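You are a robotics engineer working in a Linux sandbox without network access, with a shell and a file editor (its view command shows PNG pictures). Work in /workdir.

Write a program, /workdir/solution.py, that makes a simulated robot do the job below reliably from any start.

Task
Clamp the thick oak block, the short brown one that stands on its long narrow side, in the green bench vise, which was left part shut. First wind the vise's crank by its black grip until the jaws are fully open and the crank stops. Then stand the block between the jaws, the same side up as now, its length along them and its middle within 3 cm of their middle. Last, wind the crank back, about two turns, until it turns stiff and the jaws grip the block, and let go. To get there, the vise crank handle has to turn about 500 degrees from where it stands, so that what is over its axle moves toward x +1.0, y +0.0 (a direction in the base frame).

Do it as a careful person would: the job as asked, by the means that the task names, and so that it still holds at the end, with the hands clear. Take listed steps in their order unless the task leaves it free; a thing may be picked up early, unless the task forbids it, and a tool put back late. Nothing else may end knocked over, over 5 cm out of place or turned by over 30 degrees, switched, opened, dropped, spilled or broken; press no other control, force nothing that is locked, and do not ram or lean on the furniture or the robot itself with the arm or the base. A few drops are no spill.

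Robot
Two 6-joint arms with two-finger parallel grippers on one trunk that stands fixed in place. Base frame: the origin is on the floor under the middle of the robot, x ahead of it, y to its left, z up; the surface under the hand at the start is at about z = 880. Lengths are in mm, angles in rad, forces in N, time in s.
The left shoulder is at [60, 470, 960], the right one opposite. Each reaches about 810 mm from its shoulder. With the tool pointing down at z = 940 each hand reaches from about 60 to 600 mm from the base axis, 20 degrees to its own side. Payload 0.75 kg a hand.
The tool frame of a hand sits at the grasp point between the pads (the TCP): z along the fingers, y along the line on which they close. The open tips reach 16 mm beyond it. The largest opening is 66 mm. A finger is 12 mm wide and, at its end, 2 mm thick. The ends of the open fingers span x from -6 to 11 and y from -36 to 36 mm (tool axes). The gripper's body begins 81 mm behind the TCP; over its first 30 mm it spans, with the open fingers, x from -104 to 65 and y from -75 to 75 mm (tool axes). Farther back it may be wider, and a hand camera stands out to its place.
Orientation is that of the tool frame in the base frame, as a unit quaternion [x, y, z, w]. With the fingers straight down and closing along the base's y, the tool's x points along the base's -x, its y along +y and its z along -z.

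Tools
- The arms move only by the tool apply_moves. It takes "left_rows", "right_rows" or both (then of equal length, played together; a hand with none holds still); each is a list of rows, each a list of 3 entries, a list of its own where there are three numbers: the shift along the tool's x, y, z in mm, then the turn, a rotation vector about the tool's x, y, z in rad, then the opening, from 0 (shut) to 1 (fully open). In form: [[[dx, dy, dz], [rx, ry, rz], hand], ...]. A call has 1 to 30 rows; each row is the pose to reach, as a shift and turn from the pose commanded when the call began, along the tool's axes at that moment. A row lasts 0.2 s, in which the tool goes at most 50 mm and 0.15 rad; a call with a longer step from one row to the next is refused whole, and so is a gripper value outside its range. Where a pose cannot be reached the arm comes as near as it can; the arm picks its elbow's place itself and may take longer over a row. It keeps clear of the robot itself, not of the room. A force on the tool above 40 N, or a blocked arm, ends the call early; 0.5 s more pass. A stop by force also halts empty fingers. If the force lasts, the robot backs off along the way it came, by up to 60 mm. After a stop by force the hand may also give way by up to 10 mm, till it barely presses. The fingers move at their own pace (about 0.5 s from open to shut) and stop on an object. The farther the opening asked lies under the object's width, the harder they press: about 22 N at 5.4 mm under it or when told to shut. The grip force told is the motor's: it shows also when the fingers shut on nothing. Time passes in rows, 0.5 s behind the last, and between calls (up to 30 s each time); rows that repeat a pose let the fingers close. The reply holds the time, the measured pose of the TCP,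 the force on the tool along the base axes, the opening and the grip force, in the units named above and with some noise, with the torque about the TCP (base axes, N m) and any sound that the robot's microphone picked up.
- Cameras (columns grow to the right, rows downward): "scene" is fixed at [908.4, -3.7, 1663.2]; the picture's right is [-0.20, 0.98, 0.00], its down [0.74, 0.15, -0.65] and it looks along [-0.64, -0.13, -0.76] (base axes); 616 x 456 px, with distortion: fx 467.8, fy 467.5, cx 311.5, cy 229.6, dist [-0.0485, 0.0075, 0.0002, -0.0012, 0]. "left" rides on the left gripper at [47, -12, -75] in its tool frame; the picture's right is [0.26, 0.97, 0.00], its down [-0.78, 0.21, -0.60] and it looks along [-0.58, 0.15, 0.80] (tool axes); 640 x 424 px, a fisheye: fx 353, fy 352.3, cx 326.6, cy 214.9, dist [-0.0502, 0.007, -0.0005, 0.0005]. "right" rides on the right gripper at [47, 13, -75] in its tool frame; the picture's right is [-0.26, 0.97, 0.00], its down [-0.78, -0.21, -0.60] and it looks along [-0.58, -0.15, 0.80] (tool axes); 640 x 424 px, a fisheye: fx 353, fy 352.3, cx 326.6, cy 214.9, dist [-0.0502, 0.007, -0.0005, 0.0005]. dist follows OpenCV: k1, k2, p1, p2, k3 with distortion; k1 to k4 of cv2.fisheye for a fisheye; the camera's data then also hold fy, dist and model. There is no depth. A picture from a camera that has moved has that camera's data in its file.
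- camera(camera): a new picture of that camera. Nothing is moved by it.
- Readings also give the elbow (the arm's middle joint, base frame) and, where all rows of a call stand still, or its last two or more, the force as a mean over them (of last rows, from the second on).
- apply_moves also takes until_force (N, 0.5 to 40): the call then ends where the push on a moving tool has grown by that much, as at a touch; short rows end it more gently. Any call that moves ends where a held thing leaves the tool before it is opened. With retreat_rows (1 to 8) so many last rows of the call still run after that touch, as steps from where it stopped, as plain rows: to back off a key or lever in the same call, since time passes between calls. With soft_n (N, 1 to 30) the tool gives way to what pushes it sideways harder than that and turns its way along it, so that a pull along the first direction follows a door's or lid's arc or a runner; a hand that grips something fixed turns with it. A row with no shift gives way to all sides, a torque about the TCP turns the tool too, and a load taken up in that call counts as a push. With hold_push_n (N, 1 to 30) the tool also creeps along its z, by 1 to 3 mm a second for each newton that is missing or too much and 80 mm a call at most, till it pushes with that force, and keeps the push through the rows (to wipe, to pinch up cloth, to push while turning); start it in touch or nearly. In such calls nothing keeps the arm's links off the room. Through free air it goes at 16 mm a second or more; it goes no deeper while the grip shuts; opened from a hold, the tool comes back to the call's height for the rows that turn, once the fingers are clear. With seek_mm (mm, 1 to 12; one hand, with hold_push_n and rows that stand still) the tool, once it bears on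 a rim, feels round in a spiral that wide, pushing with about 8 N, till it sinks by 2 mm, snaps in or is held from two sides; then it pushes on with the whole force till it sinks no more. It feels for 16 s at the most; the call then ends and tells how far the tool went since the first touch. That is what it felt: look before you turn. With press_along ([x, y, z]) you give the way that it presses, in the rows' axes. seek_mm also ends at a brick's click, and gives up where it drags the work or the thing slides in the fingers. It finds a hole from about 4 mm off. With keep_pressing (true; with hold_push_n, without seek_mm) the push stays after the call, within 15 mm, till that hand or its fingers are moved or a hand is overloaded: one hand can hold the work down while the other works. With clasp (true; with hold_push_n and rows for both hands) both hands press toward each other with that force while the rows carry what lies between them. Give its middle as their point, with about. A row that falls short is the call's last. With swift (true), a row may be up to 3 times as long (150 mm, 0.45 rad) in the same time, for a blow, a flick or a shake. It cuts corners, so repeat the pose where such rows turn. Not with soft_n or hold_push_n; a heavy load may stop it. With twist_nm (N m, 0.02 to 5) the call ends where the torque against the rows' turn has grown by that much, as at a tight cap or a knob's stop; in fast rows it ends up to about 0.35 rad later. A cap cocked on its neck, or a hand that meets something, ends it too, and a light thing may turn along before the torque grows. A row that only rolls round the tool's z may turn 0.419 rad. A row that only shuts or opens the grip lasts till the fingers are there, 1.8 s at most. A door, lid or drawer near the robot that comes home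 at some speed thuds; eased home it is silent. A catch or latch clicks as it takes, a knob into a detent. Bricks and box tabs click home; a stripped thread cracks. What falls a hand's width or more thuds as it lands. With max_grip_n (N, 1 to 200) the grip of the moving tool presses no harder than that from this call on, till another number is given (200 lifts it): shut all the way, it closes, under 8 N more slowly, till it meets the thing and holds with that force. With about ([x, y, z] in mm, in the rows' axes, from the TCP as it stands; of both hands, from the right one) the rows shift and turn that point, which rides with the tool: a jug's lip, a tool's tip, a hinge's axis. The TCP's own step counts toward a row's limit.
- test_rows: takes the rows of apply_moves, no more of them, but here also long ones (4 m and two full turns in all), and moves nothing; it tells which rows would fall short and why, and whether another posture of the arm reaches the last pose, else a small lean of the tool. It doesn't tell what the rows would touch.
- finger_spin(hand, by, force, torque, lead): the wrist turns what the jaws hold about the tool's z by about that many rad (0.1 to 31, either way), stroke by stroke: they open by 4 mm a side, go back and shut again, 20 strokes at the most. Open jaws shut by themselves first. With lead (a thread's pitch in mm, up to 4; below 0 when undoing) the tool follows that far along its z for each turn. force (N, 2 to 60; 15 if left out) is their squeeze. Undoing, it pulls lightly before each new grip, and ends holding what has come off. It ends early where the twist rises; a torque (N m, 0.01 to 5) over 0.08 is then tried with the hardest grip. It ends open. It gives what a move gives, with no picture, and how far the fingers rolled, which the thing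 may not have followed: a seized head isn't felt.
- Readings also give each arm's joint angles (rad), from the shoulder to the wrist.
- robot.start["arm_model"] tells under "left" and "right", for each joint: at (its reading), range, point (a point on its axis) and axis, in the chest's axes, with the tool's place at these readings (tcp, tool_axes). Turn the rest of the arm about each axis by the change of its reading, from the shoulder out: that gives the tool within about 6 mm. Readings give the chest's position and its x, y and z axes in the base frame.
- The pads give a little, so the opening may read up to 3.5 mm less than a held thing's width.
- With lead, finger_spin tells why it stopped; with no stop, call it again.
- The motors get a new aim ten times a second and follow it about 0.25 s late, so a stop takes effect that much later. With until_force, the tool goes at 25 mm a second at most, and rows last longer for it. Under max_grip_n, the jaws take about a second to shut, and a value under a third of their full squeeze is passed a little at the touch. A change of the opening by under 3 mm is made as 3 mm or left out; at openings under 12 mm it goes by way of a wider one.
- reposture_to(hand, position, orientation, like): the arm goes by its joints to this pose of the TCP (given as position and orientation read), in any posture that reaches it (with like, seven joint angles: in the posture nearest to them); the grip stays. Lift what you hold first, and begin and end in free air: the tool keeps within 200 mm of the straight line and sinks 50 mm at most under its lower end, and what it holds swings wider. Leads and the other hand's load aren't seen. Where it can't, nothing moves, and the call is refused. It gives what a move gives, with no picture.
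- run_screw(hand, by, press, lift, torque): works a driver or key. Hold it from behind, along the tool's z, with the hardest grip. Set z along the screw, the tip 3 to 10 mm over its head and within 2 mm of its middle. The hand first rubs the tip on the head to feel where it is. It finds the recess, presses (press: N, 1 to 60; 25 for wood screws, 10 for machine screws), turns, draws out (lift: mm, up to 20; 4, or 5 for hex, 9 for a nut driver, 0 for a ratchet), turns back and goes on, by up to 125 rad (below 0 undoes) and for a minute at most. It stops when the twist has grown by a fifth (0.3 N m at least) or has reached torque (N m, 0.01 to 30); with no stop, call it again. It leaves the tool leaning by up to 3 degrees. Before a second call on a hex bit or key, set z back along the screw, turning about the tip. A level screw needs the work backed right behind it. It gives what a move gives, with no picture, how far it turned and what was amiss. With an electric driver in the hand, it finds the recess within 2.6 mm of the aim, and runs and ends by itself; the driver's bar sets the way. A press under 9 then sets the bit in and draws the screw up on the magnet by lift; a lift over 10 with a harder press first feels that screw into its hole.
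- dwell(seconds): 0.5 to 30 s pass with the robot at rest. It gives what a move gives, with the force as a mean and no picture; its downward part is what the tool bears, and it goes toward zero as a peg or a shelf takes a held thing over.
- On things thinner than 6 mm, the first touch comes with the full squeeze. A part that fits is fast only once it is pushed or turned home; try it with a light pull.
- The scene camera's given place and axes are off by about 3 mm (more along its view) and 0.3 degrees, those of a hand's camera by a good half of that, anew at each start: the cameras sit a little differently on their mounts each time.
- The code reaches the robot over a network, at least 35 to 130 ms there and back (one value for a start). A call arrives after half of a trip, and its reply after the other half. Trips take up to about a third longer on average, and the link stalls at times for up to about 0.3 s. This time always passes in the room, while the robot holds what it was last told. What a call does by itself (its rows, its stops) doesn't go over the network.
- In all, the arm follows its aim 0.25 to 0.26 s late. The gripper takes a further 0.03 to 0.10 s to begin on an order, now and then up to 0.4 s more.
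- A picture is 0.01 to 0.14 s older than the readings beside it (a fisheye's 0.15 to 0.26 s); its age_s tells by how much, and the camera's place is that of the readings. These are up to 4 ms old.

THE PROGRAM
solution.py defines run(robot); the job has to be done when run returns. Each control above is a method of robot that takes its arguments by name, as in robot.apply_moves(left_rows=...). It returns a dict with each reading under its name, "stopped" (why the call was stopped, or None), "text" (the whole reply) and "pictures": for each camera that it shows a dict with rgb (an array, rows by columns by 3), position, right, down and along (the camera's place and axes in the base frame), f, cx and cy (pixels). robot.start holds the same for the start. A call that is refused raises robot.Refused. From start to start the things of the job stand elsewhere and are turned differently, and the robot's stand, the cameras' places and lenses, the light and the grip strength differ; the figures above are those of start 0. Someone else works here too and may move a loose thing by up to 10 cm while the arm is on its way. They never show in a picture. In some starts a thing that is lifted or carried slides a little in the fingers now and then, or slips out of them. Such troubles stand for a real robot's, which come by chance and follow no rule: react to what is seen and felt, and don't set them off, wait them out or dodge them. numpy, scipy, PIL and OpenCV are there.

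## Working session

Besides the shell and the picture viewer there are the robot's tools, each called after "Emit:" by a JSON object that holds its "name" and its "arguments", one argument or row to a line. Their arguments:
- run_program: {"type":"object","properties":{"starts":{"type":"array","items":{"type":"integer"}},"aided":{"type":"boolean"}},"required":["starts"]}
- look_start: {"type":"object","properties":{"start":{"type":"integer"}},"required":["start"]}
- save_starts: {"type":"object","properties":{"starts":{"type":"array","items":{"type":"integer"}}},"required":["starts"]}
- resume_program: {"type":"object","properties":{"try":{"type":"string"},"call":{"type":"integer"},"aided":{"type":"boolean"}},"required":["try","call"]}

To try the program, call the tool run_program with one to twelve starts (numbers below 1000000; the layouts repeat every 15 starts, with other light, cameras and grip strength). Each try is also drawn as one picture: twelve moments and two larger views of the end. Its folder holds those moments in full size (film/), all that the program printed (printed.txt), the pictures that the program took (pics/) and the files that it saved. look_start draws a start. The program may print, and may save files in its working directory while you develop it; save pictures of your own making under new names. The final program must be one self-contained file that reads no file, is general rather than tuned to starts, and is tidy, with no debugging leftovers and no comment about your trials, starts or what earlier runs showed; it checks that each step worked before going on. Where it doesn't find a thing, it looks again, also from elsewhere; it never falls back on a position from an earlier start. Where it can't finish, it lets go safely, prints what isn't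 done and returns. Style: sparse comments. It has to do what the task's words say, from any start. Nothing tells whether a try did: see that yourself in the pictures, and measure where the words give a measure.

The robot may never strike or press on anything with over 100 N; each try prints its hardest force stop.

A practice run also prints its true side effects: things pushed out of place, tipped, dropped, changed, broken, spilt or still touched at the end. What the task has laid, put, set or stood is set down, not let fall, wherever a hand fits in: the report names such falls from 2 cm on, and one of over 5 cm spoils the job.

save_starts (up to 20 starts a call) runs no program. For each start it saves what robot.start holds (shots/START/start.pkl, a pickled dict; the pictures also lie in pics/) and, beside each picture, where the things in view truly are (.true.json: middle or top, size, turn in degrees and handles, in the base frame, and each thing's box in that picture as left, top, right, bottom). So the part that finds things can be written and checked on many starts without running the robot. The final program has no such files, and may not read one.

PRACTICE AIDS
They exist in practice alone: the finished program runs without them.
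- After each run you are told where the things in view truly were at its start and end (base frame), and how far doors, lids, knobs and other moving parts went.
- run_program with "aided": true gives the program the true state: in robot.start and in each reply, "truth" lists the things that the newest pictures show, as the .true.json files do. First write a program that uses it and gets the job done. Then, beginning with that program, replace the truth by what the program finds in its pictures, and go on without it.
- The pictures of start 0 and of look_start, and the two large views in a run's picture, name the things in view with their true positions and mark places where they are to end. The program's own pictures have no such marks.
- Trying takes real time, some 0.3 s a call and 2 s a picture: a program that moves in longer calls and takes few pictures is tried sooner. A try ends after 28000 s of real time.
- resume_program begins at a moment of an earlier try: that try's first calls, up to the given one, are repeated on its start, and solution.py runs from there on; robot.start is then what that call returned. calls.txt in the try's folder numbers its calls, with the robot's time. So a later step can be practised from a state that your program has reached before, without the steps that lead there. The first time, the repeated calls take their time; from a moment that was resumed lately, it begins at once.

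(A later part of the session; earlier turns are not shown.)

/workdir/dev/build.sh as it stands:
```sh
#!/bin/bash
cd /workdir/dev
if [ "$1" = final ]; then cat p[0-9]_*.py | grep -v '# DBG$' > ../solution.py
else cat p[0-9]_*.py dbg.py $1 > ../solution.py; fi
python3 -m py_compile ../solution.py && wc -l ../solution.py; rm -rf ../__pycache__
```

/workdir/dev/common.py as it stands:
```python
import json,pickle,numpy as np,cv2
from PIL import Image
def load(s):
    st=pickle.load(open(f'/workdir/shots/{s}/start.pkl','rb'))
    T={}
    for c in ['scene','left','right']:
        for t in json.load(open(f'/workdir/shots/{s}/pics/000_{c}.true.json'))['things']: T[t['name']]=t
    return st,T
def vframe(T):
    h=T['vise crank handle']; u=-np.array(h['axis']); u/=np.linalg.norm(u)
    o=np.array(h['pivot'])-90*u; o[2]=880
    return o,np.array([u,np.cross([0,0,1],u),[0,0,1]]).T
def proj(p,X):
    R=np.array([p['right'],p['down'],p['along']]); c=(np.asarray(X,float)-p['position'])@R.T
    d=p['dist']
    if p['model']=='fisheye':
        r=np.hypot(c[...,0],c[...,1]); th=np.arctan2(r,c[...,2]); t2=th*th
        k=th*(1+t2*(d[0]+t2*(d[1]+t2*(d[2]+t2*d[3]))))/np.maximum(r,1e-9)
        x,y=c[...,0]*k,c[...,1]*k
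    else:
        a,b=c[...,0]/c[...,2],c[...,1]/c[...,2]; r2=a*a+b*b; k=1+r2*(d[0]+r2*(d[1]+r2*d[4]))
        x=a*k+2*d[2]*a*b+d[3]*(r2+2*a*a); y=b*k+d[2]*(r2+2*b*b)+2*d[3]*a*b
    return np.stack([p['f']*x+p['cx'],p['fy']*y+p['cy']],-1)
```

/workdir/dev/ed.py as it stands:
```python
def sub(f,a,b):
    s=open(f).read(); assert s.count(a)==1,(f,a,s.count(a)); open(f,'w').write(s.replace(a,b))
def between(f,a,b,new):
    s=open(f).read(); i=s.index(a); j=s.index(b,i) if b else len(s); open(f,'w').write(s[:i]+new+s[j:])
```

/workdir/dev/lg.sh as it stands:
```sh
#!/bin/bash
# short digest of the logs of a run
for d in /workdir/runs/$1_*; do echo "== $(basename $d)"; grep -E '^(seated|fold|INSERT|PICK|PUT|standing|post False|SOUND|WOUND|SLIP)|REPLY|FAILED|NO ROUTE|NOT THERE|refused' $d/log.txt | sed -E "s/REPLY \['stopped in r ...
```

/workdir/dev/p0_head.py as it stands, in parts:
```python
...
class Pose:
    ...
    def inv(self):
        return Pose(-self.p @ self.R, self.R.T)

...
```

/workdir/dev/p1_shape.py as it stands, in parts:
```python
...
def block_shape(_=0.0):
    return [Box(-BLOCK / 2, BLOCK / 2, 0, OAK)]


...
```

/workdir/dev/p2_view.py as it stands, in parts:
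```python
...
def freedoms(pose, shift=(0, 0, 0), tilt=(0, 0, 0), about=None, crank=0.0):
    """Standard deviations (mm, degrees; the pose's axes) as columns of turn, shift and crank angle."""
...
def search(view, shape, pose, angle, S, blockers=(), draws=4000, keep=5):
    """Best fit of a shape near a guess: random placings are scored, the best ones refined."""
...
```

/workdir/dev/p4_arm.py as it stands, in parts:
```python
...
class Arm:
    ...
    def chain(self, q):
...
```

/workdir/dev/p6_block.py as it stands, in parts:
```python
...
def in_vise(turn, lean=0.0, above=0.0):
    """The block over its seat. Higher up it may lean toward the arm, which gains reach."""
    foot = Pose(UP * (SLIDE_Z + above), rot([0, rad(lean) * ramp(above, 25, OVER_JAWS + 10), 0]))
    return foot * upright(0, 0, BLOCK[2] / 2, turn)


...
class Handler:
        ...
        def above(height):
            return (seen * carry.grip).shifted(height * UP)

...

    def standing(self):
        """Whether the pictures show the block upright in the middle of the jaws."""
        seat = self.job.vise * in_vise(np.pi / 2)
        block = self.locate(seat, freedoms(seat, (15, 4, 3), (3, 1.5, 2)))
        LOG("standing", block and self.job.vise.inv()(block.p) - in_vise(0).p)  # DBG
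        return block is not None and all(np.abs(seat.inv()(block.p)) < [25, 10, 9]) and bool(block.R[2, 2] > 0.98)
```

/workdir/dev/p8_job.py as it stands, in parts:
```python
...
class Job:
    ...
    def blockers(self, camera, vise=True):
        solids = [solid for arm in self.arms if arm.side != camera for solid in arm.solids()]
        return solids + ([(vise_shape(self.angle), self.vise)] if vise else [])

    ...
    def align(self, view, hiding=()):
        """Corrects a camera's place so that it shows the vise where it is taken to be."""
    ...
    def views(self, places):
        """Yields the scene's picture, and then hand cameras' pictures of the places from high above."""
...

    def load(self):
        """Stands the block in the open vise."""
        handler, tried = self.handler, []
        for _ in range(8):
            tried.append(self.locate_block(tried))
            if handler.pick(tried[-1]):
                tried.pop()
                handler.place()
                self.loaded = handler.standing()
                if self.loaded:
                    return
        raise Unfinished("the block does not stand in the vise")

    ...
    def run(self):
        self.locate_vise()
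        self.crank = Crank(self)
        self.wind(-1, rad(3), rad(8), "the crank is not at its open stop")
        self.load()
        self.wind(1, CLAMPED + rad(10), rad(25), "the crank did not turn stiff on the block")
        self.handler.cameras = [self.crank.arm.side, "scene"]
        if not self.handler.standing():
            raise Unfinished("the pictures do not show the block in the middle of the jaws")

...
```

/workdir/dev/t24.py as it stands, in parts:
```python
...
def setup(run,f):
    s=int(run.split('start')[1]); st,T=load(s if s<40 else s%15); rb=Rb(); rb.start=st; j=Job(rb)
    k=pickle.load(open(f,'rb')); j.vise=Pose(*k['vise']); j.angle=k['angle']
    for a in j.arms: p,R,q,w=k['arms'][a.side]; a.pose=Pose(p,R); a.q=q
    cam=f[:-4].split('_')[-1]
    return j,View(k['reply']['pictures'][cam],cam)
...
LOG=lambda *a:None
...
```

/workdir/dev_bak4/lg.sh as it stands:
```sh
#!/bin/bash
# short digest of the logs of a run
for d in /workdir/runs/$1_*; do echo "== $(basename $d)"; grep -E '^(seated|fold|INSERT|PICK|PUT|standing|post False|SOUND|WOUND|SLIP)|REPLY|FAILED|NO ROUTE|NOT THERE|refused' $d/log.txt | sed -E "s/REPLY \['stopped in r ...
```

```bash
cd /workdir/dev; python3 - <<'E'
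from ed import *
between('p6_block.py',"\n    def standing(self):",None,"\n\n")
sub('p8_job.py','''    def load(self):
''','''    def standing(self, cameras):
        """Whether the block is seen upright in the middle of the jaws, by these cameras or else from above."""
        seat = self.vise * in_vise(np.pi / 2)
        for view in chain(map(self.look, cameras), self.views([self.vise.p])):
            if self.align(view, [(block_shape(), seat)]):
                fit = search(view, block_shape, seat, 0.0, freedoms(seat, (15, 5, 3), (1, 1.5, 2)), self.blockers(view.camera))
                LOG("standing", view.camera, fit.match, fit.count, seat.inv()(fit.pose.p))  # DBG
                if fit.match > 0.34 and fit.count > 25:
                    return all(np.abs(seat.inv()(fit.pose.p)) < [25, 10, 9])
        return False

    def load(self):
''')
sub('p8_job.py',"self.loaded = handler.standing()","self.loaded = self.standing(handler.cameras)")
sub('p8_job.py','''        self.handler.cameras = [self.crank.arm.side, "scene"]
        if not self.handler.standing():
''','''        if not self.standing([self.crank.arm.side]):
''')
E
tail -22 p6_block.py; ./build.sh
cat > t25.py <<'E'
from t24 import *
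import dv
run='../runs/015_start41'; f=run+'/k038_left.pkl'; j,view=setup(run,f); j.look=lambda c:view; j.views=lambda p:iter([])
print(j.standing(['left']))
E
OMP_NUM_THREADS=1 python3 t25.py
```

```text
                if self.insert():
                    self.withdraw(self.arm, 0.8)
                    return True
                LOG("INSERT FAILED", self.arm.width)  # DBG
                if not self.holding():
                    break
                self.move(HOVER, 5)
        self.put_back()
        return False

    def put_back(self):
        if not self.trail:
            return
        arm = self.arm
        LOG("PUT BACK", arm.width)  # DBG
        if self.holding():
            for stop in self.trail[:0:-1] + [arm.drawn_in(self.trail[0].shifted(20 * UP), 0.35)]:
                arm.reach(stop, 5, 15.0, straight=False, stops=3)
            self.lower()
        self.withdraw(arm, 1.0)


1471 ../solution.py
  align 0 left m 0.45 n 140 ang 743 [17.3 -5.9  3. ] [ 2.2 -3.3 -1.8]
standing left 0.51 82 [1.2 5.  1.6]
True
```

Emit:
{"name": "run_program", "arguments": {
  "starts": [40,42,43,44,45,46,47,48]
}}

```text
start 40: the program ran to its end; ended at 468 s after 271 calls; force stops 1, the hardest at 40 N; side effects: none; picture: runs/016_start40/film.png
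truly, at the start (base frame, mm): vise crank handle middle [408.0, -9.0, 925.0], turned to 500.0 degrees (shut 0.0, open 2880.0); oak corner block middle [663.0, -176.0, 922.0], turned 0.0 degrees; vise jaws top [420.0, -153.0, 960.0], turned 180.0 degrees; vise sliding jaw middle [420.0, -125.0, 960.0], slid to 8.3 (shut 0.0, open 48.0)
truly, at the end (base frame, mm): vise crank handle middle [413.0, -13.0, 958.0], turned to 741.8 degrees (shut 0.0, open 2880.0); oak corner block middle [422.0, -151.0, 1003.0], turned 0.0 degrees; wood glue bottle middle [420.0, -620.0, 962.0], turned 160.0 degrees; masking tape roll middle [360.0, -760.0, 898.0], turned 0.0 degrees; vise sliding jaw middle [420.0, -129.0, 960.0], slid to 12.4 (shut 0.0, open 48.0)
truly, parts that move: vise crank handle turns from 0 (shut) to 2880 (open) degrees: 500 at the start, -0 to 741.9 on the way, 741.8 at the end; vise sliding jaw slides from 0 (shut) to 48 (open) mm: 8.3 at the start, 0 to 12.4 on the way, 12.4 at the end
The block is clamped in the vise.

start 42: the program ran to its end; ended at 508 s after 298 calls; force stops 4, the hardest at 40 N; side effects: none; picture: runs/016_start42/film.png
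truly, at the start (base frame, mm): vise crank handle middle [408.0, -59.0, 925.0], turned to 500.0 degrees (shut 0.0, open 2880.0); oak corner block middle [664.0, -274.0, 922.0], turned 0.0 degrees; vise jaws top [420.0, -203.0, 960.0], turned 180.0 degrees; vise sliding jaw middle [420.0, -175.0, 960.0], slid to 8.3 (shut 0.0, open 48.0)
truly, at the end (base frame, mm): vise crank handle middle [413.0, -63.0, 958.0], turned to 740.6 degrees (shut 0.0, open 2880.0); oak corner block middle [417.0, -201.0, 1003.0], turned 0.0 degrees; wood glue bottle middle [420.0, -670.0, 962.0], turned 160.0 degrees; vise sliding jaw middle [420.0, -179.0, 960.0], slid to 12.3 (shut 0.0, open 48.0); masking tape roll middle [360.0, -810.0, 898.0], turned 0.0 degrees
truly, parts that move: vise crank handle turns from 0 (shut) to 2880 (open) degrees: 500 at the start, -0 to 740.6 on the way, 740.6 at the end; vise sliding jaw slides from 0 (shut) to 48 (open) mm: 8.3 at the start, 0 to 12.3 on the way, 12.3 at the end
The block is clamped in the vise.

start 43: the program ran to its end; ended at 472 s after 280 calls; force stops 2, the hardest at 40 N; side effects: none; picture: runs/016_start43/film.png
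truly, at the start (base frame, mm): vise crank handle middle [358.0, -59.0, 925.0], turned to 500.0 degrees (shut 0.0, open 2880.0); oak corner block middle [714.0, -218.0, 922.0], turned 0.0 degrees; vise jaws top [370.0, -203.0, 960.0], turned 180.0 degrees; vise sliding jaw middle [370.0, -175.0, 960.0], slid to 8.3 (shut 0.0, open 48.0)
truly, at the end (base frame, mm): vise crank handle middle [363.0, -63.0, 958.0], turned to 740.0 degrees (shut 0.0, open 2880.0); oak corner block middle [370.0, -201.0, 1003.0], turned 0.0 degrees; wood glue bottle middle [370.0, -670.0, 962.0], turned 160.0 degrees; vise sliding jaw middle [370.0, -179.0, 960.0], slid to 12.3 (shut 0.0, open 48.0); masking tape roll middle [310.0, -810.0, 898.0], turned 0.0 degrees
truly, parts that move: vise crank handle turns from 0 (shut) to 2880 (open) degrees: 500 at the start, -0 to 740 on the way, 740 at the end; vise sliding jaw slides from 0 (shut) to 48 (open) mm: 8.3 at the start, 0 to 12.3 on the way, 12.3 at the end
The block is clamped in the vise.

start 44: the program ran to its end; ended at 550 s after 249 calls; force stops 0; side effects: vise block tipped; vise block was dropped, not set down; oak corner block was let fall 7 cm into its place; picture: runs/016_start44/film.png
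truly, at the start (base frame, mm): vise crank handle middle [366.0, 211.0, 925.0], turned to 500.0 degrees (shut 0.0, open 2880.0); oak corner block middle [668.0, 282.0, 922.0], turned 45.0 degrees; vise jaws top [476.0, 118.0, 960.0], turned -135.0 degrees; vise sliding jaw middle [456.0, 138.0, 960.0], slid to 8.3 (shut 0.0, open 48.0)
truly, at the end (base frame, mm): vise crank handle middle [368.0, 225.0, 959.0], turned to 1.8 degrees (shut 0.0, open 2880.0); oak corner block middle [640.0, 343.0, 899.0], turned 33.0 degrees; vise jaws top [470.0, 124.0, 960.0], turned -135.0 degrees; vise sliding jaw middle [450.0, 144.0, 960.0], slid to 0.0 (shut 0.0, open 48.0)
truly, parts that move: vise crank handle turns from 0 (shut) to 2880 (open) degrees: 500 at the start, -0 to 500 on the way, 1.8 at the end; vise sliding jaw slides from 0 (shut) to 48 (open) mm: 8.3 at the start, 0 to 8.3 on the way, 0 at the end
Not done: the block does not stand in the vise

start 45: the program ran to its end; ended at 504 s after 301 calls; force stops 1, the hardest at 40 N; side effects: none; picture: runs/016_start45/film.png
truly, at the start (base frame, mm): vise crank handle middle [358.0, -59.0, 925.0], turned to 500.0 degrees (shut 0.0, open 2880.0); oak corner block middle [605.0, -222.0, 922.0], turned 0.0 degrees; vise jaws top [370.0, -203.0, 960.0], turned 180.0 degrees; vise sliding jaw middle [370.0, -175.0, 960.0], slid to 8.3 (shut 0.0, open 48.0)
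truly, at the end (base frame, mm): vise crank handle middle [363.0, -63.0, 958.0], turned to 740.8 degrees (shut 0.0, open 2880.0); oak corner block middle [367.0, -201.0, 1003.0], turned 0.0 degrees; wood glue bottle middle [370.0, -670.0, 962.0], turned 160.0 degrees; vise sliding jaw middle [370.0, -179.0, 960.0], slid to 12.3 (shut 0.0, open 48.0); masking tape roll middle [310.0, -810.0, 898.0], turned 0.0 degrees
truly, parts that move: vise crank handle turns from 0 (shut) to 2880 (open) degrees: 500 at the start, -0 to 740.8 on the way, 740.8 at the end; vise sliding jaw slides from 0 (shut) to 48 (open) mm: 8.3 at the start, 0 to 12.3 on the way, 12.3 at the end
The block is clamped in the vise.

start 46: the program ran to its end; ended at 504 s after 282 calls; force stops 0; side effects: none; picture: runs/016_start46/film.png
truly, at the start (base frame, mm): vise crank handle middle [295.0, 211.0, 925.0], turned to 500.0 degrees (shut 0.0, open 2880.0); oak corner block middle [670.0, 298.0, 922.0], turned 45.0 degrees; vise jaws top [405.0, 118.0, 960.0], turned -135.0 degrees; vise sliding jaw middle [385.0, 138.0, 960.0], slid to 8.3 (shut 0.0, open 48.0)
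truly, at the end (base frame, mm): vise crank handle middle [301.0, 212.0, 958.0], turned to 742.6 degrees (shut 0.0, open 2880.0); oak corner block middle [401.0, 117.0, 1003.0], turned 45.0 degrees; vise sliding jaw middle [388.0, 135.0, 960.0], slid to 12.4 (shut 0.0, open 48.0)
truly, parts that move: vise crank handle turns from 0 (shut) to 2880 (open) degrees: 500 at the start, -0 to 742.6 on the way, 742.6 at the end; vise sliding jaw slides from 0 (shut) to 48 (open) mm: 8.3 at the start, 0 to 12.4 on the way, 12.4 at the end
The block is clamped in the vise.

start 47: the program ran to its end; ended at 500 s after 305 calls; force stops 1, the hardest at 40 N; side effects: none; picture: runs/016_start47/film.png
truly, at the start (base frame, mm): vise crank handle middle [358.0, -59.0, 925.0], turned to 500.0 degrees (shut 0.0, open 2880.0); oak corner block middle [710.0, -237.0, 922.0], turned 0.0 degrees; vise jaws top [370.0, -203.0, 960.0], turned 180.0 degrees; vise sliding jaw middle [370.0, -175.0, 960.0], slid to 8.3 (shut 0.0, open 48.0)
truly, at the end (base frame, mm): vise crank handle middle [363.0, -63.0, 958.0], turned to 740.4 degrees (shut 0.0, open 2880.0); oak corner block middle [370.0, -201.0, 1003.0], turned 0.0 degrees; wood glue bottle middle [370.0, -670.0, 962.0], turned 160.0 degrees; vise sliding jaw middle [370.0, -179.0, 960.0], slid to 12.3 (shut 0.0, open 48.0); masking tape roll middle [310.0, -810.0, 898.0], turned 0.0 degrees
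truly, parts that move: vise crank handle turns from 0 (shut) to 2880 (open) degrees: 500 at the start, -0 to 740.4 on the way, 740.4 at the end; vise sliding jaw slides from 0 (shut) to 48 (open) mm: 8.3 at the start, 0 to 12.3 on the way, 12.3 at the end
The block is clamped in the vise.

start 48: the program ran to its end; ended at 595 s after 350 calls; force stops 4, the hardest at 40 N; side effects: none; picture: runs/016_start48/film.png
truly, at the start (base frame, mm): vise crank handle middle [358.0, -159.0, 925.0], turned to 500.0 degrees (shut 0.0, open 2880.0); oak corner block middle [517.0, -362.0, 922.0], turned 0.0 degrees; vise jaws top [370.0, -303.0, 960.0], turned 180.0 degrees; vise sliding jaw middle [370.0, -275.0, 960.0], slid to 8.3 (shut 0.0, open 48.0); wood glue bottle middle [370.0, -770.0, 962.0], turned 160.0 degrees; cedar shim middle [670.0, -460.0, 883.0], turned -2.0 degrees; cedar shim middle [670.0, -510.0, 883.0], turned 3.0 degrees
truly, at the end (base frame, mm): vise crank handle middle [364.0, -163.0, 958.0], turned to 738.9 degrees (shut 0.0, open 2880.0); oak corner block middle [370.0, -301.0, 1003.0], turned 0.0 degrees; vise sliding jaw middle [370.0, -279.0, 960.0], slid to 12.3 (shut 0.0, open 48.0); wood glue bottle middle [370.0, -770.0, 962.0], turned 160.0 degrees
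truly, parts that move: vise crank handle turns from 0 (shut) to 2880 (open) degrees: 500 at the start, -0 to 738.9 on the way, 738.9 at the end; vise sliding jaw slides from 0 (shut) to 48 (open) mm: 8.3 at the start, 0 to 12.3 on the way, 12.3 at the end
The block is clamped in the vise.
```

```bash
cd /workdir/dev; ./lg.sh 016; echo; sed -n '/WOUND/,$p' ../runs/016_start44/log.txt | cut -c1-210 | head -70
```

```text
== 016_start40
WOUND -0.19|seated [2.2 0.4 1. ]|standing left 0.5 107 [-1.6 -1.1  1. ]|left STOP at 40 N |WOUND 741.63|standing left 0.3 64 [-3.3  1.  -2.2]|standing scene 0.67 48 [-1.9  6.4 -0.4]|
== 016_start42
left STOP at 40 N |WOUND 0.39|seated [-1.8  2.7  0.5]|standing left 0.46 107 [ 1.3 -0.3 -0.1]|left STOP at 40 N |left STOP at 40 N |left STOP at 40 N |WOUND 740.24|standing left 0.49 63 [3.4 4.2 1.2]|
== 016_start43
WOUND 0.31|seated [ 1.1 -0.  -0.1]|standing left 0.42 105 [-0.7 -0.  -0.1]|left STOP at 40 N |left STOP at 40 N |WOUND 739.68|standing left 0.34 74 [-2.   4.1  1.3]|
== 016_start44
WOUND 2.39|fold [ 0.5  0.8  0.8 -0.9  1.4  1.5] [-26.9  14.9  24.9] [16.1 -9.5 -0.5]|left STOPthe held thing left the tool; the commanded pose is now the measured one']|PUT BACK 0.0|standing right 0.11 103 [ 4.8  3.  -2.4]|standing scene 0.0 0 [0. 0. 0.]|standing scene 0.15 45 [-0.7 -7.5 -0.1]|standing left 0.17 110 [9.4 1.7 0.4]|PICK FAILED 66.0|PICK FAILED 66.0|PICK FAILED 0.0|PICK FAILED 65.7|
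== 016_start45
left STOP at 40 N |WOUND 0.09|seated [-1.2 -0.5  0.7]|standing left 0.53 100 [-0.5  1.6 -1.3]|WOUND 740.59|standing left 0.53 64 [3.5 3.5 0.9]|
== 016_start46
WOUND -0.46|fold [ 0.5  0.8  0.8 -1.   1.3  1.5] [-17.6   7.3  41.7] [ 23.  -14.2  -0.3]|seated [ 1.3 -2.7 -1.2]|standing right 0.49 107 [ 2.1  4.9 -0.8]|WOUND 742.57|standing left 0.52 101 [4.  6.8 0.1]|
== 016_start47
WOUND 0.28|seated [0.5 1.6 0.6]|standing left 0.47 106 [-0.4 -0.8 -0. ]|left STOP at 40 N |WOUND 740.0|standing left 0.37 69 [-2.   2.6 -0.1]|
== 016_start48
WOUND 0.09|right STOPthe held thing left the tool; the commanded pose is now the measured one']|PUT BACK 0.0|standing left 0.14 106 [-18.9  -1.5   1.6]|standing scene 0.16 27 [3.3 5.4 0.1]|standing scene 0.13 27 [3.1 5.4 0.1]|standing right 0.27 101 [21.2 14.8 -2.9]|seated [0.7 1.8 0.2]|standing left 0.53 123 [-0.9 -1.3 -0.5]|left STOP at 40 N |left STOP at 40 N |left STOP at 40 N |left STOP at 40 N |WOUND 738.67|standing left 0.37 69 [-2.2  0.5 -0. ]|

WOUND 2.39
  cand 8 scene c 2.21 m 0.51 n 63 [666.5 283.9 922.1] 45.29 true None
  cand 8 scene c 0.77 m 0.31 n 36 [ 404.2 -562.1  924.4] 118.59 true None
  cand 8 scene c 0.74 m 0.45 n 42 [522.  281.9 924.3] 45.3 true None
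plan merit,side,tilt,turn,lean,share,ease,gap 0.54 left 55.0 -1.57 10 0 0.27 25 10.0
  block 9 left s 49.7 m 0.53 c 1.66 n 122 wood 1.00 [663.9 284.7 912.7] [ 0.3  2.6 46.1] true None None
  block 10 left s 27.1 m 0.40 c 0.39 n 99 wood 1.00 [669.3 288.3 915. ] [-0.6  1.9 47.7] true None None
grasp off [-0.6  0.6 -0.1] [669.3 288.3 915. ] [ 0.5  1.   0.6 -0.9  1.4  1.5] lead [ 0.3  1.6 -4.8]
post True [ 413.8 -102.2 1081.7] [ 0.5  0.3  1.5  1.1  1.3 -0.6]
fold [ 0.5  0.8  0.8 -0.9  1.4  1.5] [-26.9  14.9  24.9] [16.1 -9.5 -0.5]
carry [-0.2  0.6  0.9] [2.2 0.6 6.3] [ 0.5  0.8  0.8 -0.9  1.4  1.5] [-25.1  14.1  -4.2] 37.5 None
left REPLY ['stopped in row 8 (left hand): the held thing left the tool; the commanded pose is now the measured one']
carry [ 0.8  0.4 -0.9] [-5.5  0.9 14.4] [ 0.5  0.6  0.8 -0.9  1.4  1.4] [ 18.4 -10.1   2.6] 0.0 None
PUT BACK 0.0
  align 11 right m 0.52 n 240 ang 2 [-7.6 -0.5 10.6] [ 1.6  5.7 -1.2]
standing right 0.11 103 [ 4.8  3.  -2.4]
  align 12 scene m 0.44 n 110 ang 1 [ 0.2 -0.1 -1.9] [0. 0. 0.]
standing scene 0.0 0 [0. 0. 0.]
  align 13 scene m 0.47 n 154 ang 2 [ 0.1 -0.2 -1.9] [ 0. -0.  0.]
standing scene 0.15 45 [-0.7 -7.5 -0.1]
  align 14 left m 0.37 n 231 ang 2 [-12.1   9.6  -6.9] [0.6 2.7 0.2]
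standing left 0.17 110 [9.4 1.7 0.4]
  cand 15 scene c 0.82 m 0.24 n 59 [581.7 242.6 923.6] 145.68 true None
  cand 15 scene c 0.79 m 0.32 n 36 [ 404.6 -562.3  924.4] 118.26 true None
  cand 15 scene c 0.71 m 0.27 n 67 [568.3 258.3 923. ] 131.94 true None
  align 16 left m 0.42 n 121 ang 2 [-11.9  -0.5  -1. ] [-0.4  3.2  0.4]
  cand 16 left c 0.70 m 0.34 n 95 [546.3 386.  923.2] 45.6 true None
  cand 16 left c 0.65 m 0.36 n 112 [500.1 336.3 901.2] 43.08 true None
  cand 16 left c 0.52 m 0.37 n 110 [485.5 245.9 920.3] 44.86 true None
  align 17 right m 0.43 n 218 ang 1 [  5.2 -35.1 -27.4] [-1.1  3.  -4.2]
  cand 17 right c 1.10 m 0.47 n 87 [ 472.8 -345.5  923. ] 159.36 true None
  cand 17 right c 1.08 m 0.33 n 104 [ 298.8 -108.3  889.7] 47.55 true None
  cand 17 right c 1.04 m 0.47 n 83 [ 480.9 -338.4  921.6] 167.26 true None
  align 18 left m 0.47 n 134 ang 3 [-9.5 -6.6  5.7] [-1.2  2.4 -0.1]
  cand 18 left c 0.72 m 0.41 n 90 [492.1 258.8 916.1] 45.0 true None
  cand 18 left c 0.45 m 0.38 n 103 [501.7 270.8 919.5] 46.29 true None
  cand 18 left c 0.28 m 0.21 n 73 [578.6 312.7 925.4] 125.05 true None
plan merit,side,tilt,turn,lean,share,ease,gap 0.31 right 65.0 1.57 -10 -0.15 0.19 25 10.93
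  block 19 right s 37.5 m 0.38 c 0.81 n 145 wood 0.73 [ 491.8 -331.1  926.3] [ -1.5   0.1 152.9] true None None
  block 20 right s 24.5 m 0.35 c 0.53 n 127 wood 0.81 [ 490.8 -338.6  930. ] [  5.2  -4.3 151. ] true None None
  block 21 right s 27.5 m 0.34 c 0.55 n 135 wood 0.69 [ 492.6 -347.2  939.2] [  6.2  -4.4 150.4] true None None
PICK FAILED 66.0
  cand 22 scene c 0.78 m 0.31 n 36 [ 404.7 -562.1  924. ] 118.47 true None
  cand 22 scene c 0.77 m 0.23 n 59 [580.3 240.3 923.1] 146.25 true None
  cand 22 scene c 0.71 m 0.27 n 67 [568.5 258.4 923. ] 132.52 true None
  align 23 left m 0.45 n 111 ang 2 [-10.7  -0.3  -1.8] [-0.6  2.9  0.5]
  cand 23 left c 0.66 m 0.37 n 113 [498.3 339.5 905.3] 44.33 true None
  cand 23 left c 0.65 m 0.32 n 94 [543.2 387.3 923.4] 45.12 true None
  cand 23 left c 0.31 m 0.22 n 110 [575.6 342.6 926.8] 123.93 true None
  align 24 right m 0.42 n 216 ang 1 [  5.4 -34.5 -27.1] [-1.1  2.9 -4. ]
  cand 24 right c 1.07 m 0.47 n 87 [ 468.7 -346.3  928.5] 159.44 true None
  cand 24 right c 1.06 m 0.37 n 116 [247.1 -96.1 916.7] 59.68 true None
  cand 24 right c 1.02 m 0.47 n 83 [ 477.2 -339.5  921.7] 167.31 true None
  align 25 left m 0.45 n 125 ang 3 [-9.2 -6.5  5.9] [-1.2  2.4 -0.2]
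  cand 25 left c 0.72 m 0.41 n 91 [491.4 256.4 913.4] 44.42 true None
  cand 25 left c 0.52 m 0.39 n 96 [491.7 263.3 923.3] 45.6 true None
  cand 25 left c 0.36 m 0.20 n 80 [606.9 315.3 932.8] 124.99 true None
plan merit,side,tilt,turn,lean,share,ease,gap 0.34 right 65.0 -1.57 0 -0.15 0.08 25 5.53
  block 26 right s 19.9 m 0.32 c 0.69 n 103 wood 1.00 [268.3 -82.6 930.4] [ 2.8 -0.6 48.3] true None None
  block 27 right s 6.3 m 0.20 c 0.11 n 121 wood 0.38 [263.9 -72.4 940.4] [ 5.1  2.4 53.5] true None None
PICK FAILED 66.0
  cand 28 scene c 0.82 m 0.32 n 36 [ 404.7 -562.4  924.2] 118.38 true None
  cand 28 scene c 0.79 m 0.23 n 59 [579.6 240.  922.3] 146.74 true None
  cand 28 scene c 0.75 m 0.28 n 67 [568.5 258.4 922.9] 132.58 true None
  align 29 left m 0.47 n 117 ang 2 [-11.   -0.4  -0.9] [-0.6  2.9  0.5]
  cand 29 left c 0.64 m 0.36 n 112 [501.1 339.5 901.2] 44.03 true None
  cand 29 left c 0.43 m 0.36 n 116 [482.9 254.  933.9] 45.69 true None
  cand 29 left c 0.41 m 0.30 n 84 [568.4 210.1 918.7] 46.56 true None
  align 30 right m 0.44 n 219 ang 1 [  5.4 -35.6 -26.9] [-1.2  3.  -4.2]
  cand 30 right c 1.11 m 0.48 n 83 [ 475.9 -337.1  914.9] 167.04 true None
```

View /workdir/runs/016_start44/film.png

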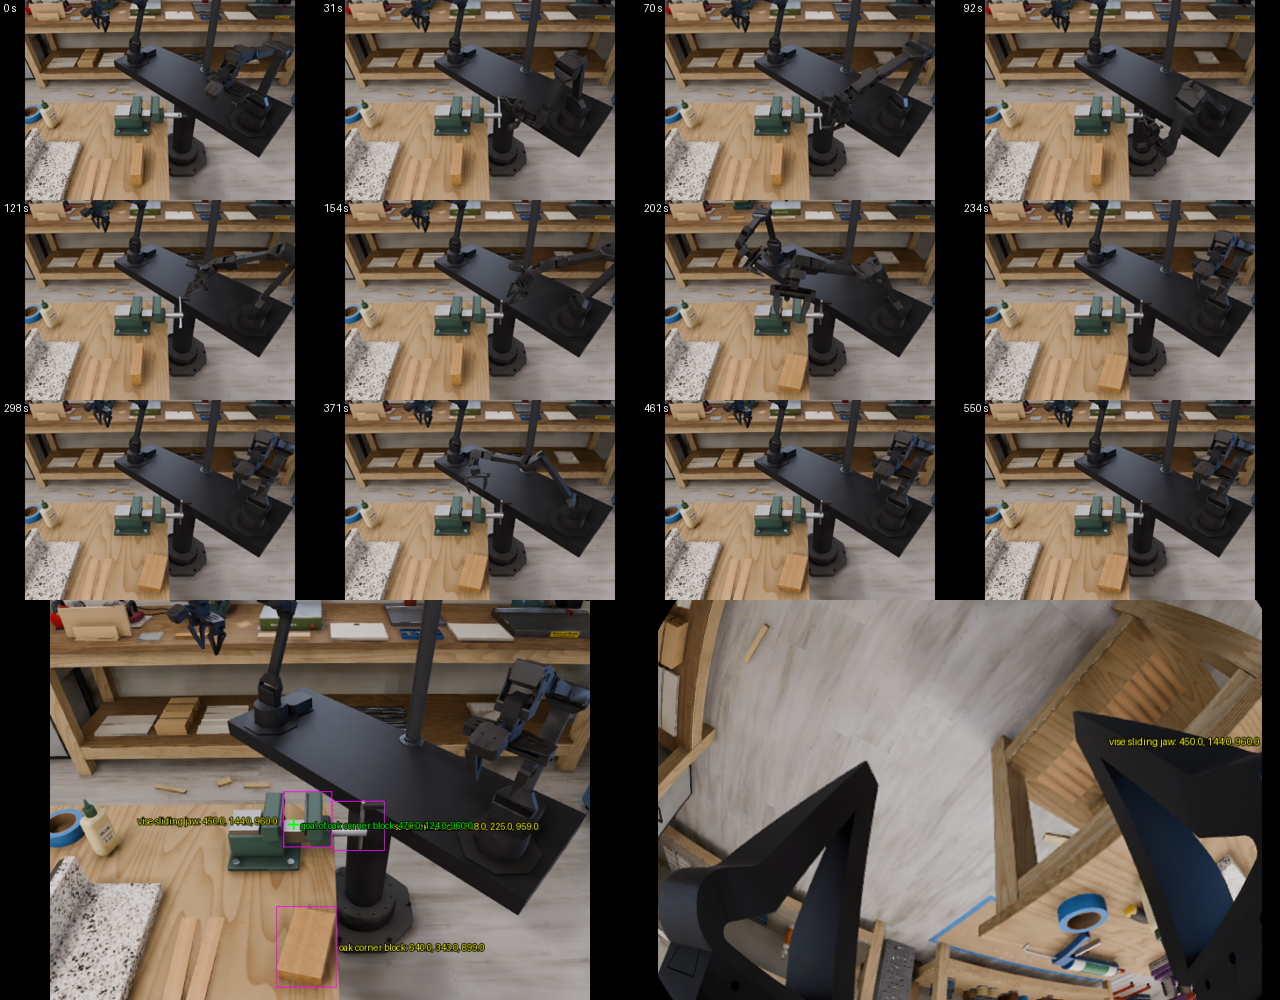

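```bash
cd /workdir/dev; sed -n '/^plan merit/,/^post/p;/^carry/p;/left the tool/p;/^fold/p' ../runs/016_start48/log.txt | cut -c1-200 | head -30; cat > t26.py <<'E'
from dv import *
np.set_printoptions(precision=2)
for run in sys.argv[1:]:
  R=pickle.load(open('/workdir/runs/%s/rec.pkl'%run,'rb'))
  for k,r in enumerate(R):
    if r['stopped'] and 'left the tool' in r['stopped']:
        print(run)
        for i in range(k-9,k+2):
            r=R[i]; print(i,r['side'][0],'%.1f'%r['clock'],r['pose'][0].round(1),'z',r['pose'][1][:,2],'f',r['f'],r['t'],r['w'],'STOP'*bool(r['stopped']))
E
python3 t26.py 016_start44 016_start48; grep -h SOUND ../runs/016*/log.txt | head
```

```text
plan merit,side,tilt,turn,lean,share,ease,gap 0.73 right 5.0 1.57 -5 0 0.4 24.38 5.0
  block 10 right s 75.4 m 0.63 c 1.58 n 150 wood 1.00 [ 517.3 -373.   918.3] [  0.9   2.2 177.1] true None None
  block 11 right s 29.3 m 0.48 c 0.74 n 84 wood 1.00 [ 521.8 -367.7  917.2] [  1.9   5.4 178.1] true None None
  block 12 right s 31.5 m 0.50 c 0.76 n 84 wood 1.00 [ 523.  -368.2  917.4] [  2.    7.3 177.8] true None None
grasp off [ 0.7 -0.1  2.1] [ 523.  -368.2  917.4] [ 0.3  0.4  1.4 -0.1  1.3  0.3] lead [-0.2  1.  -5. ]
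post True [ 217.  -206.4 1056.5] [ 1.5  0.7  0.9 -0.7  0.7  1.8]
carry [0.7 1.4 5.5] [-0.3 -1.8 17.7] [ 0.3  0.4  1.3 -0.1  1.4  0.3] [21.4  6.3  0.8] 37.7 None
right REPLY ['stopped in row 4 (right hand): the held thing left the tool; the commanded pose is now the measured one']
carry [-1.8 -0.7  3.8] [ 1.8  0.7 -3.8] [0.2 0.4 0.8 0.1 1.8 0.3] [-21.   -2.9 -13.9] 0.0 None
plan merit,side,tilt,turn,lean,share,ease,gap 0.75 right 5.0 1.57 -5 0 0.4 25 5.0
  block 18 right s 59.0 m 0.69 c 1.01 n 104 wood 1.00 [ 523.5 -372.8  918.1] [  0.3   0.4 171. ] true None None
  block 19 right s 31.0 m 0.50 c 0.84 n 84 wood 1.00 [ 527.9 -368.   916.7] [  1.    4.1 172.2] true None None
  block 20 right s 31.5 m 0.50 c 0.75 n 84 wood 1.00 [ 529.3 -369.4  916.2] [ -0.9   6.2 171.5] true None None
grasp off [ 0.2 -0.6  2.1] [ 529.3 -369.4  916.2] [ 0.3  0.4  1.4 -0.1  1.3  0.4] lead [-2.2  0.9 -7.2]
post True [ 219.4 -206.4 1055. ] [ 1.5  0.7  0.9 -0.7  0.7  1.8]
carry [-0.1  0.3  3.3] [-0.2 -1.4 18.2] [ 0.3  0.4  1.3 -0.1  1.4  0.4] [10.8  3.1 -5.4] 37.7 None
carry [-3.3 -0.4  2.7] [-2.  -1.9 15.3] [0.2 0.4 0.8 0.1 1.8 0.4] [ 6.2  2.1 -6.5] 37.7 None
carry [-0.2 -0.4  0.4] [-2.1 -0.2  6.1] [ 0.5 -0.1  1.5  0.   1.6  0.5] [13.3  6.7  5.9] 37.7 None
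016_start44
83 l 176.5 [665.7 285.2 977.9] z [ 0.54  0.59 -0.6 ] f [-27.2  17.9  -3.5] [-0.09, -0.29, -0.3] 66.0 
84 l 177.4 [665.9 284.9 981.7] z [ 0.54  0.59 -0.6 ] f [-27.7  17.1  -4.3] [-0.04, -0.32, -0.3] 66.0 
85 l 179.5 [668.5 287.2 966.6] z [ 0.54  0.59 -0.6 ] f [-0.9 -0.8  3.1] [0.1, 0.31, 0.33] 66.0 
86 l 180.6 [669.5 289.7 950.4] z [ 0.54  0.59 -0.6 ] f [ 4.4 -3.   5.7] [0.05, 0.32, 0.34] 66.0 
87 l 182.2 [669.6 290.  950.2] z [ 0.54  0.59 -0.6 ] f [ 1.  -1.6  5.6] [-0.14, 0.23, 0.15] 37.5 
88 r 186.1 [ 413.8 -102.2 1081.7] z [-0.2   0.86 -0.47] f [-15.   -9.9  -3.3] [-0.16, 0.13, 0.32] 66.0 
89 l 191.1 [642.7 304.9 975.1] z [ 0.52  0.6  -0.61] f [16.1 -9.5 -0.5] [0.0, 0.26, 0.24] 37.5 
90 l 192.1 [648.4 302.6 986.4] z [ 0.54  0.59 -0.6 ] f [-20.1  11.1  -5.8] [-0.06, 0.23, 0.18] 37.5 
91 l 193.0 [650.5 301.8 981.1] z [ 0.54  0.59 -0.6 ] f [-25.1  14.1  -4.2] [0.03, 0.31, 0.37] 37.5 
92 l 195.7 [ 643.2  307.2 1055.2] z [ 0.58  0.57 -0.58] f [ 2.1 -2.6  0.8] [0.11, -0.07, 0.03] 0.0 STOP
93 l 197.4 [ 631.   314.4 1105.9] z [ 0.62  0.54 -0.57] f [ 19.3 -10.2   1.4] [0.01, -0.33, -0.32] 0.0 
016_start48
90 r 190.6 [ 523.5 -366.3  982.2] z [ 0.06 -0.07 -1.  ] f [-18.1  -5.3  -5. ] [0.06, -0.32, 0.05] 65.9 
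91 r 191.6 [ 522.9 -365.3  983.1] z [ 0.06 -0.06 -1.  ] f [ 0.6 -0.2  1.2] [-0.22, 0.28, -0.02] 65.9 
92 r 193.7 [ 524.  -365.7  971.3] z [ 0.07 -0.08 -0.99] f [5.3 0.6 4.9] [0.01, 0.37, -0.03] 65.9 
93 r 194.9 [ 524.6 -365.4  954.9] z [ 0.07 -0.08 -0.99] f [ 2.3 -0.5  6.5] [-0.11, 0.32, -0.02] 65.9 
94 r 196.5 [ 524.3 -364.4  953.7] z [ 0.07 -0.08 -0.99] f [-1.5 -0.3  4.4] [0.08, 0.21, -0.04] 37.8 
95 l 203.3 [ 217.  -206.4 1056.5] z [ 0.49 -0.73 -0.48] f [  1.1 -12.7   5.3] [0.25, 0.06, 0.24] 65.9 
96 r 204.5 [ 522.8 -364.8  971.2] z [ 0.04 -0.09 -0.99] f [-12.9  -3.2 -10.1] [0.11, -0.35, 0.01] 37.7 
97 r 205.5 [ 524.6 -363.7  976.9] z [ 0.05 -0.08 -1.  ] f [ 2.5  0.8 -9.2] [-0.07, -0.26, 0.04] 37.7 
98 r 206.6 [ 525.  -363.   989.2] z [ 0.08 -0.08 -0.99] f [21.4  6.3  0.8] [-0.07, 0.33, -0.03] 37.7 
99 r 208.5 [ 530.2 -363.3 1057. ] z [ 0.1 -0.  -1. ] f [-14.6  -3.4  -8.3] [0.15, -0.31, 0.02] 0.0 STOP
100 r 210.1 [ 520.5 -365.5 1126.6] z [ 0.11  0.08 -0.99] f [-21.   -2.9 -13.9] [0.0, -0.35, -0.08] 0.0 
```

```bash
cd /workdir/dev; grep '  block' ../runs/016_start44/log.txt | cut -c1-70; cat t14.py; cat x3.py | head -30
```

```text
  block 9 left s 49.7 m 0.53 c 1.66 n 122 wood 1.00 [663.9 284.7 912.7
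  block 10 left s 27.1 m 0.40 c 0.39 n 99 wood 1.00 [669.3 288.3 915. 
  block 19 right s 37.5 m 0.38 c 0.81 n 145 wood 0.73 [ 491.8 -331.1  
  block 20 right s 24.5 m 0.35 c 0.53 n 127 wood 0.81 [ 490.8 -338.6  
  block 21 right s 27.5 m 0.34 c 0.55 n 135 wood 0.69 [ 492.6 -347.2  
  block 26 right s 19.9 m 0.32 c 0.69 n 103 wood 1.00 [268.3 -82.6 930
  block 27 right s 6.3 m 0.20 c 0.11 n 121 wood 0.38 [263.9 -72.4 940.
  block 32 left s 18.1 m 0.29 c 0.73 n 122 wood 1.00 [338.7  57.7 914.
  block 33 left s 27.7 m 0.55 c 0.66 n 70 wood 1.00 [323.4  40.2 913.1
  block 38 right s -9.2 m 0.10 c -0.84 n 93 wood 0.22 [ 305.7 -628.6  
  block 43 right s 26.8 m 0.37 c 0.28 n 112 wood 0.88 [ 582.2 -363.   
  block 52 left s 32.4 m 0.35 c 0.57 n 148 wood 0.75 [ 343.3 -131.9  9
  block 53 left s 15.4 m 0.31 c 0.33 n 85 wood 0.70 [ 344.  -131.3  93
from dv import *
class Rb: pass
np.set_printoptions(precision=2,linewidth=220)
for s in map(int,sys.argv[1:]):
    st,T=load(s); V,a=tv(T); rb=Rb(); rb.start=st; j=Job(rb); j.vise=V; t=time.time()
    j.angle=0; h=Handler(j); B=tb(T); c=h.plan(B)
    P=[B*c.grip]+way_over(c.arm,B*c.grip,V*in_vise(c.turn,c.lean,HOVER)*c.grip,c.share)+[V*in_vise(c.turn)*c.grip]
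    q=h.viewpoint(c.arm,B,c.grip)
    print(s,B.p,V.p[:2],*[c.arm.solve(p)[[1,2,4]] for p in P],'view',c.arm.at(q).p,'%.1f'%(time.time()-t))
def run(robot):
    job=Job(robot); L,R=job.arms
    T={t['name']:t for t in robot.start['truth']}; TRUTH.update(T); job.vise=TRUE_VISE(); job.park()
    b=T['oak corner block']; B=upright(*b['centre'],rad(b['yaw']))
    h=Handler(job); c=h.pick(B); a=c.arm
    def show(tag,st): LOG(tag,st and 'STOP','q',a.q*10,'dq',(a.solve(a.aim)-a.q)*100 if a.solve(a.aim) is not None else None,'lead',a.aim.p-a.pose.p,'F',a.force,norm(a.force),DBG_TRUE('oak corner block','centre'))
    show('grasp',None)
    for i in range(6): show('up',a.through([a.aim.shifted(8*UP)]))
    stops=way_over(h.block,job.vise*in_vise(c.turn,c.lean,HOVER),c.share)
    for p in joined([h.held(),stops[2],stops[3]],12.0):
        show('go',a.through([a.aim_for(p*h.grip)]))
```

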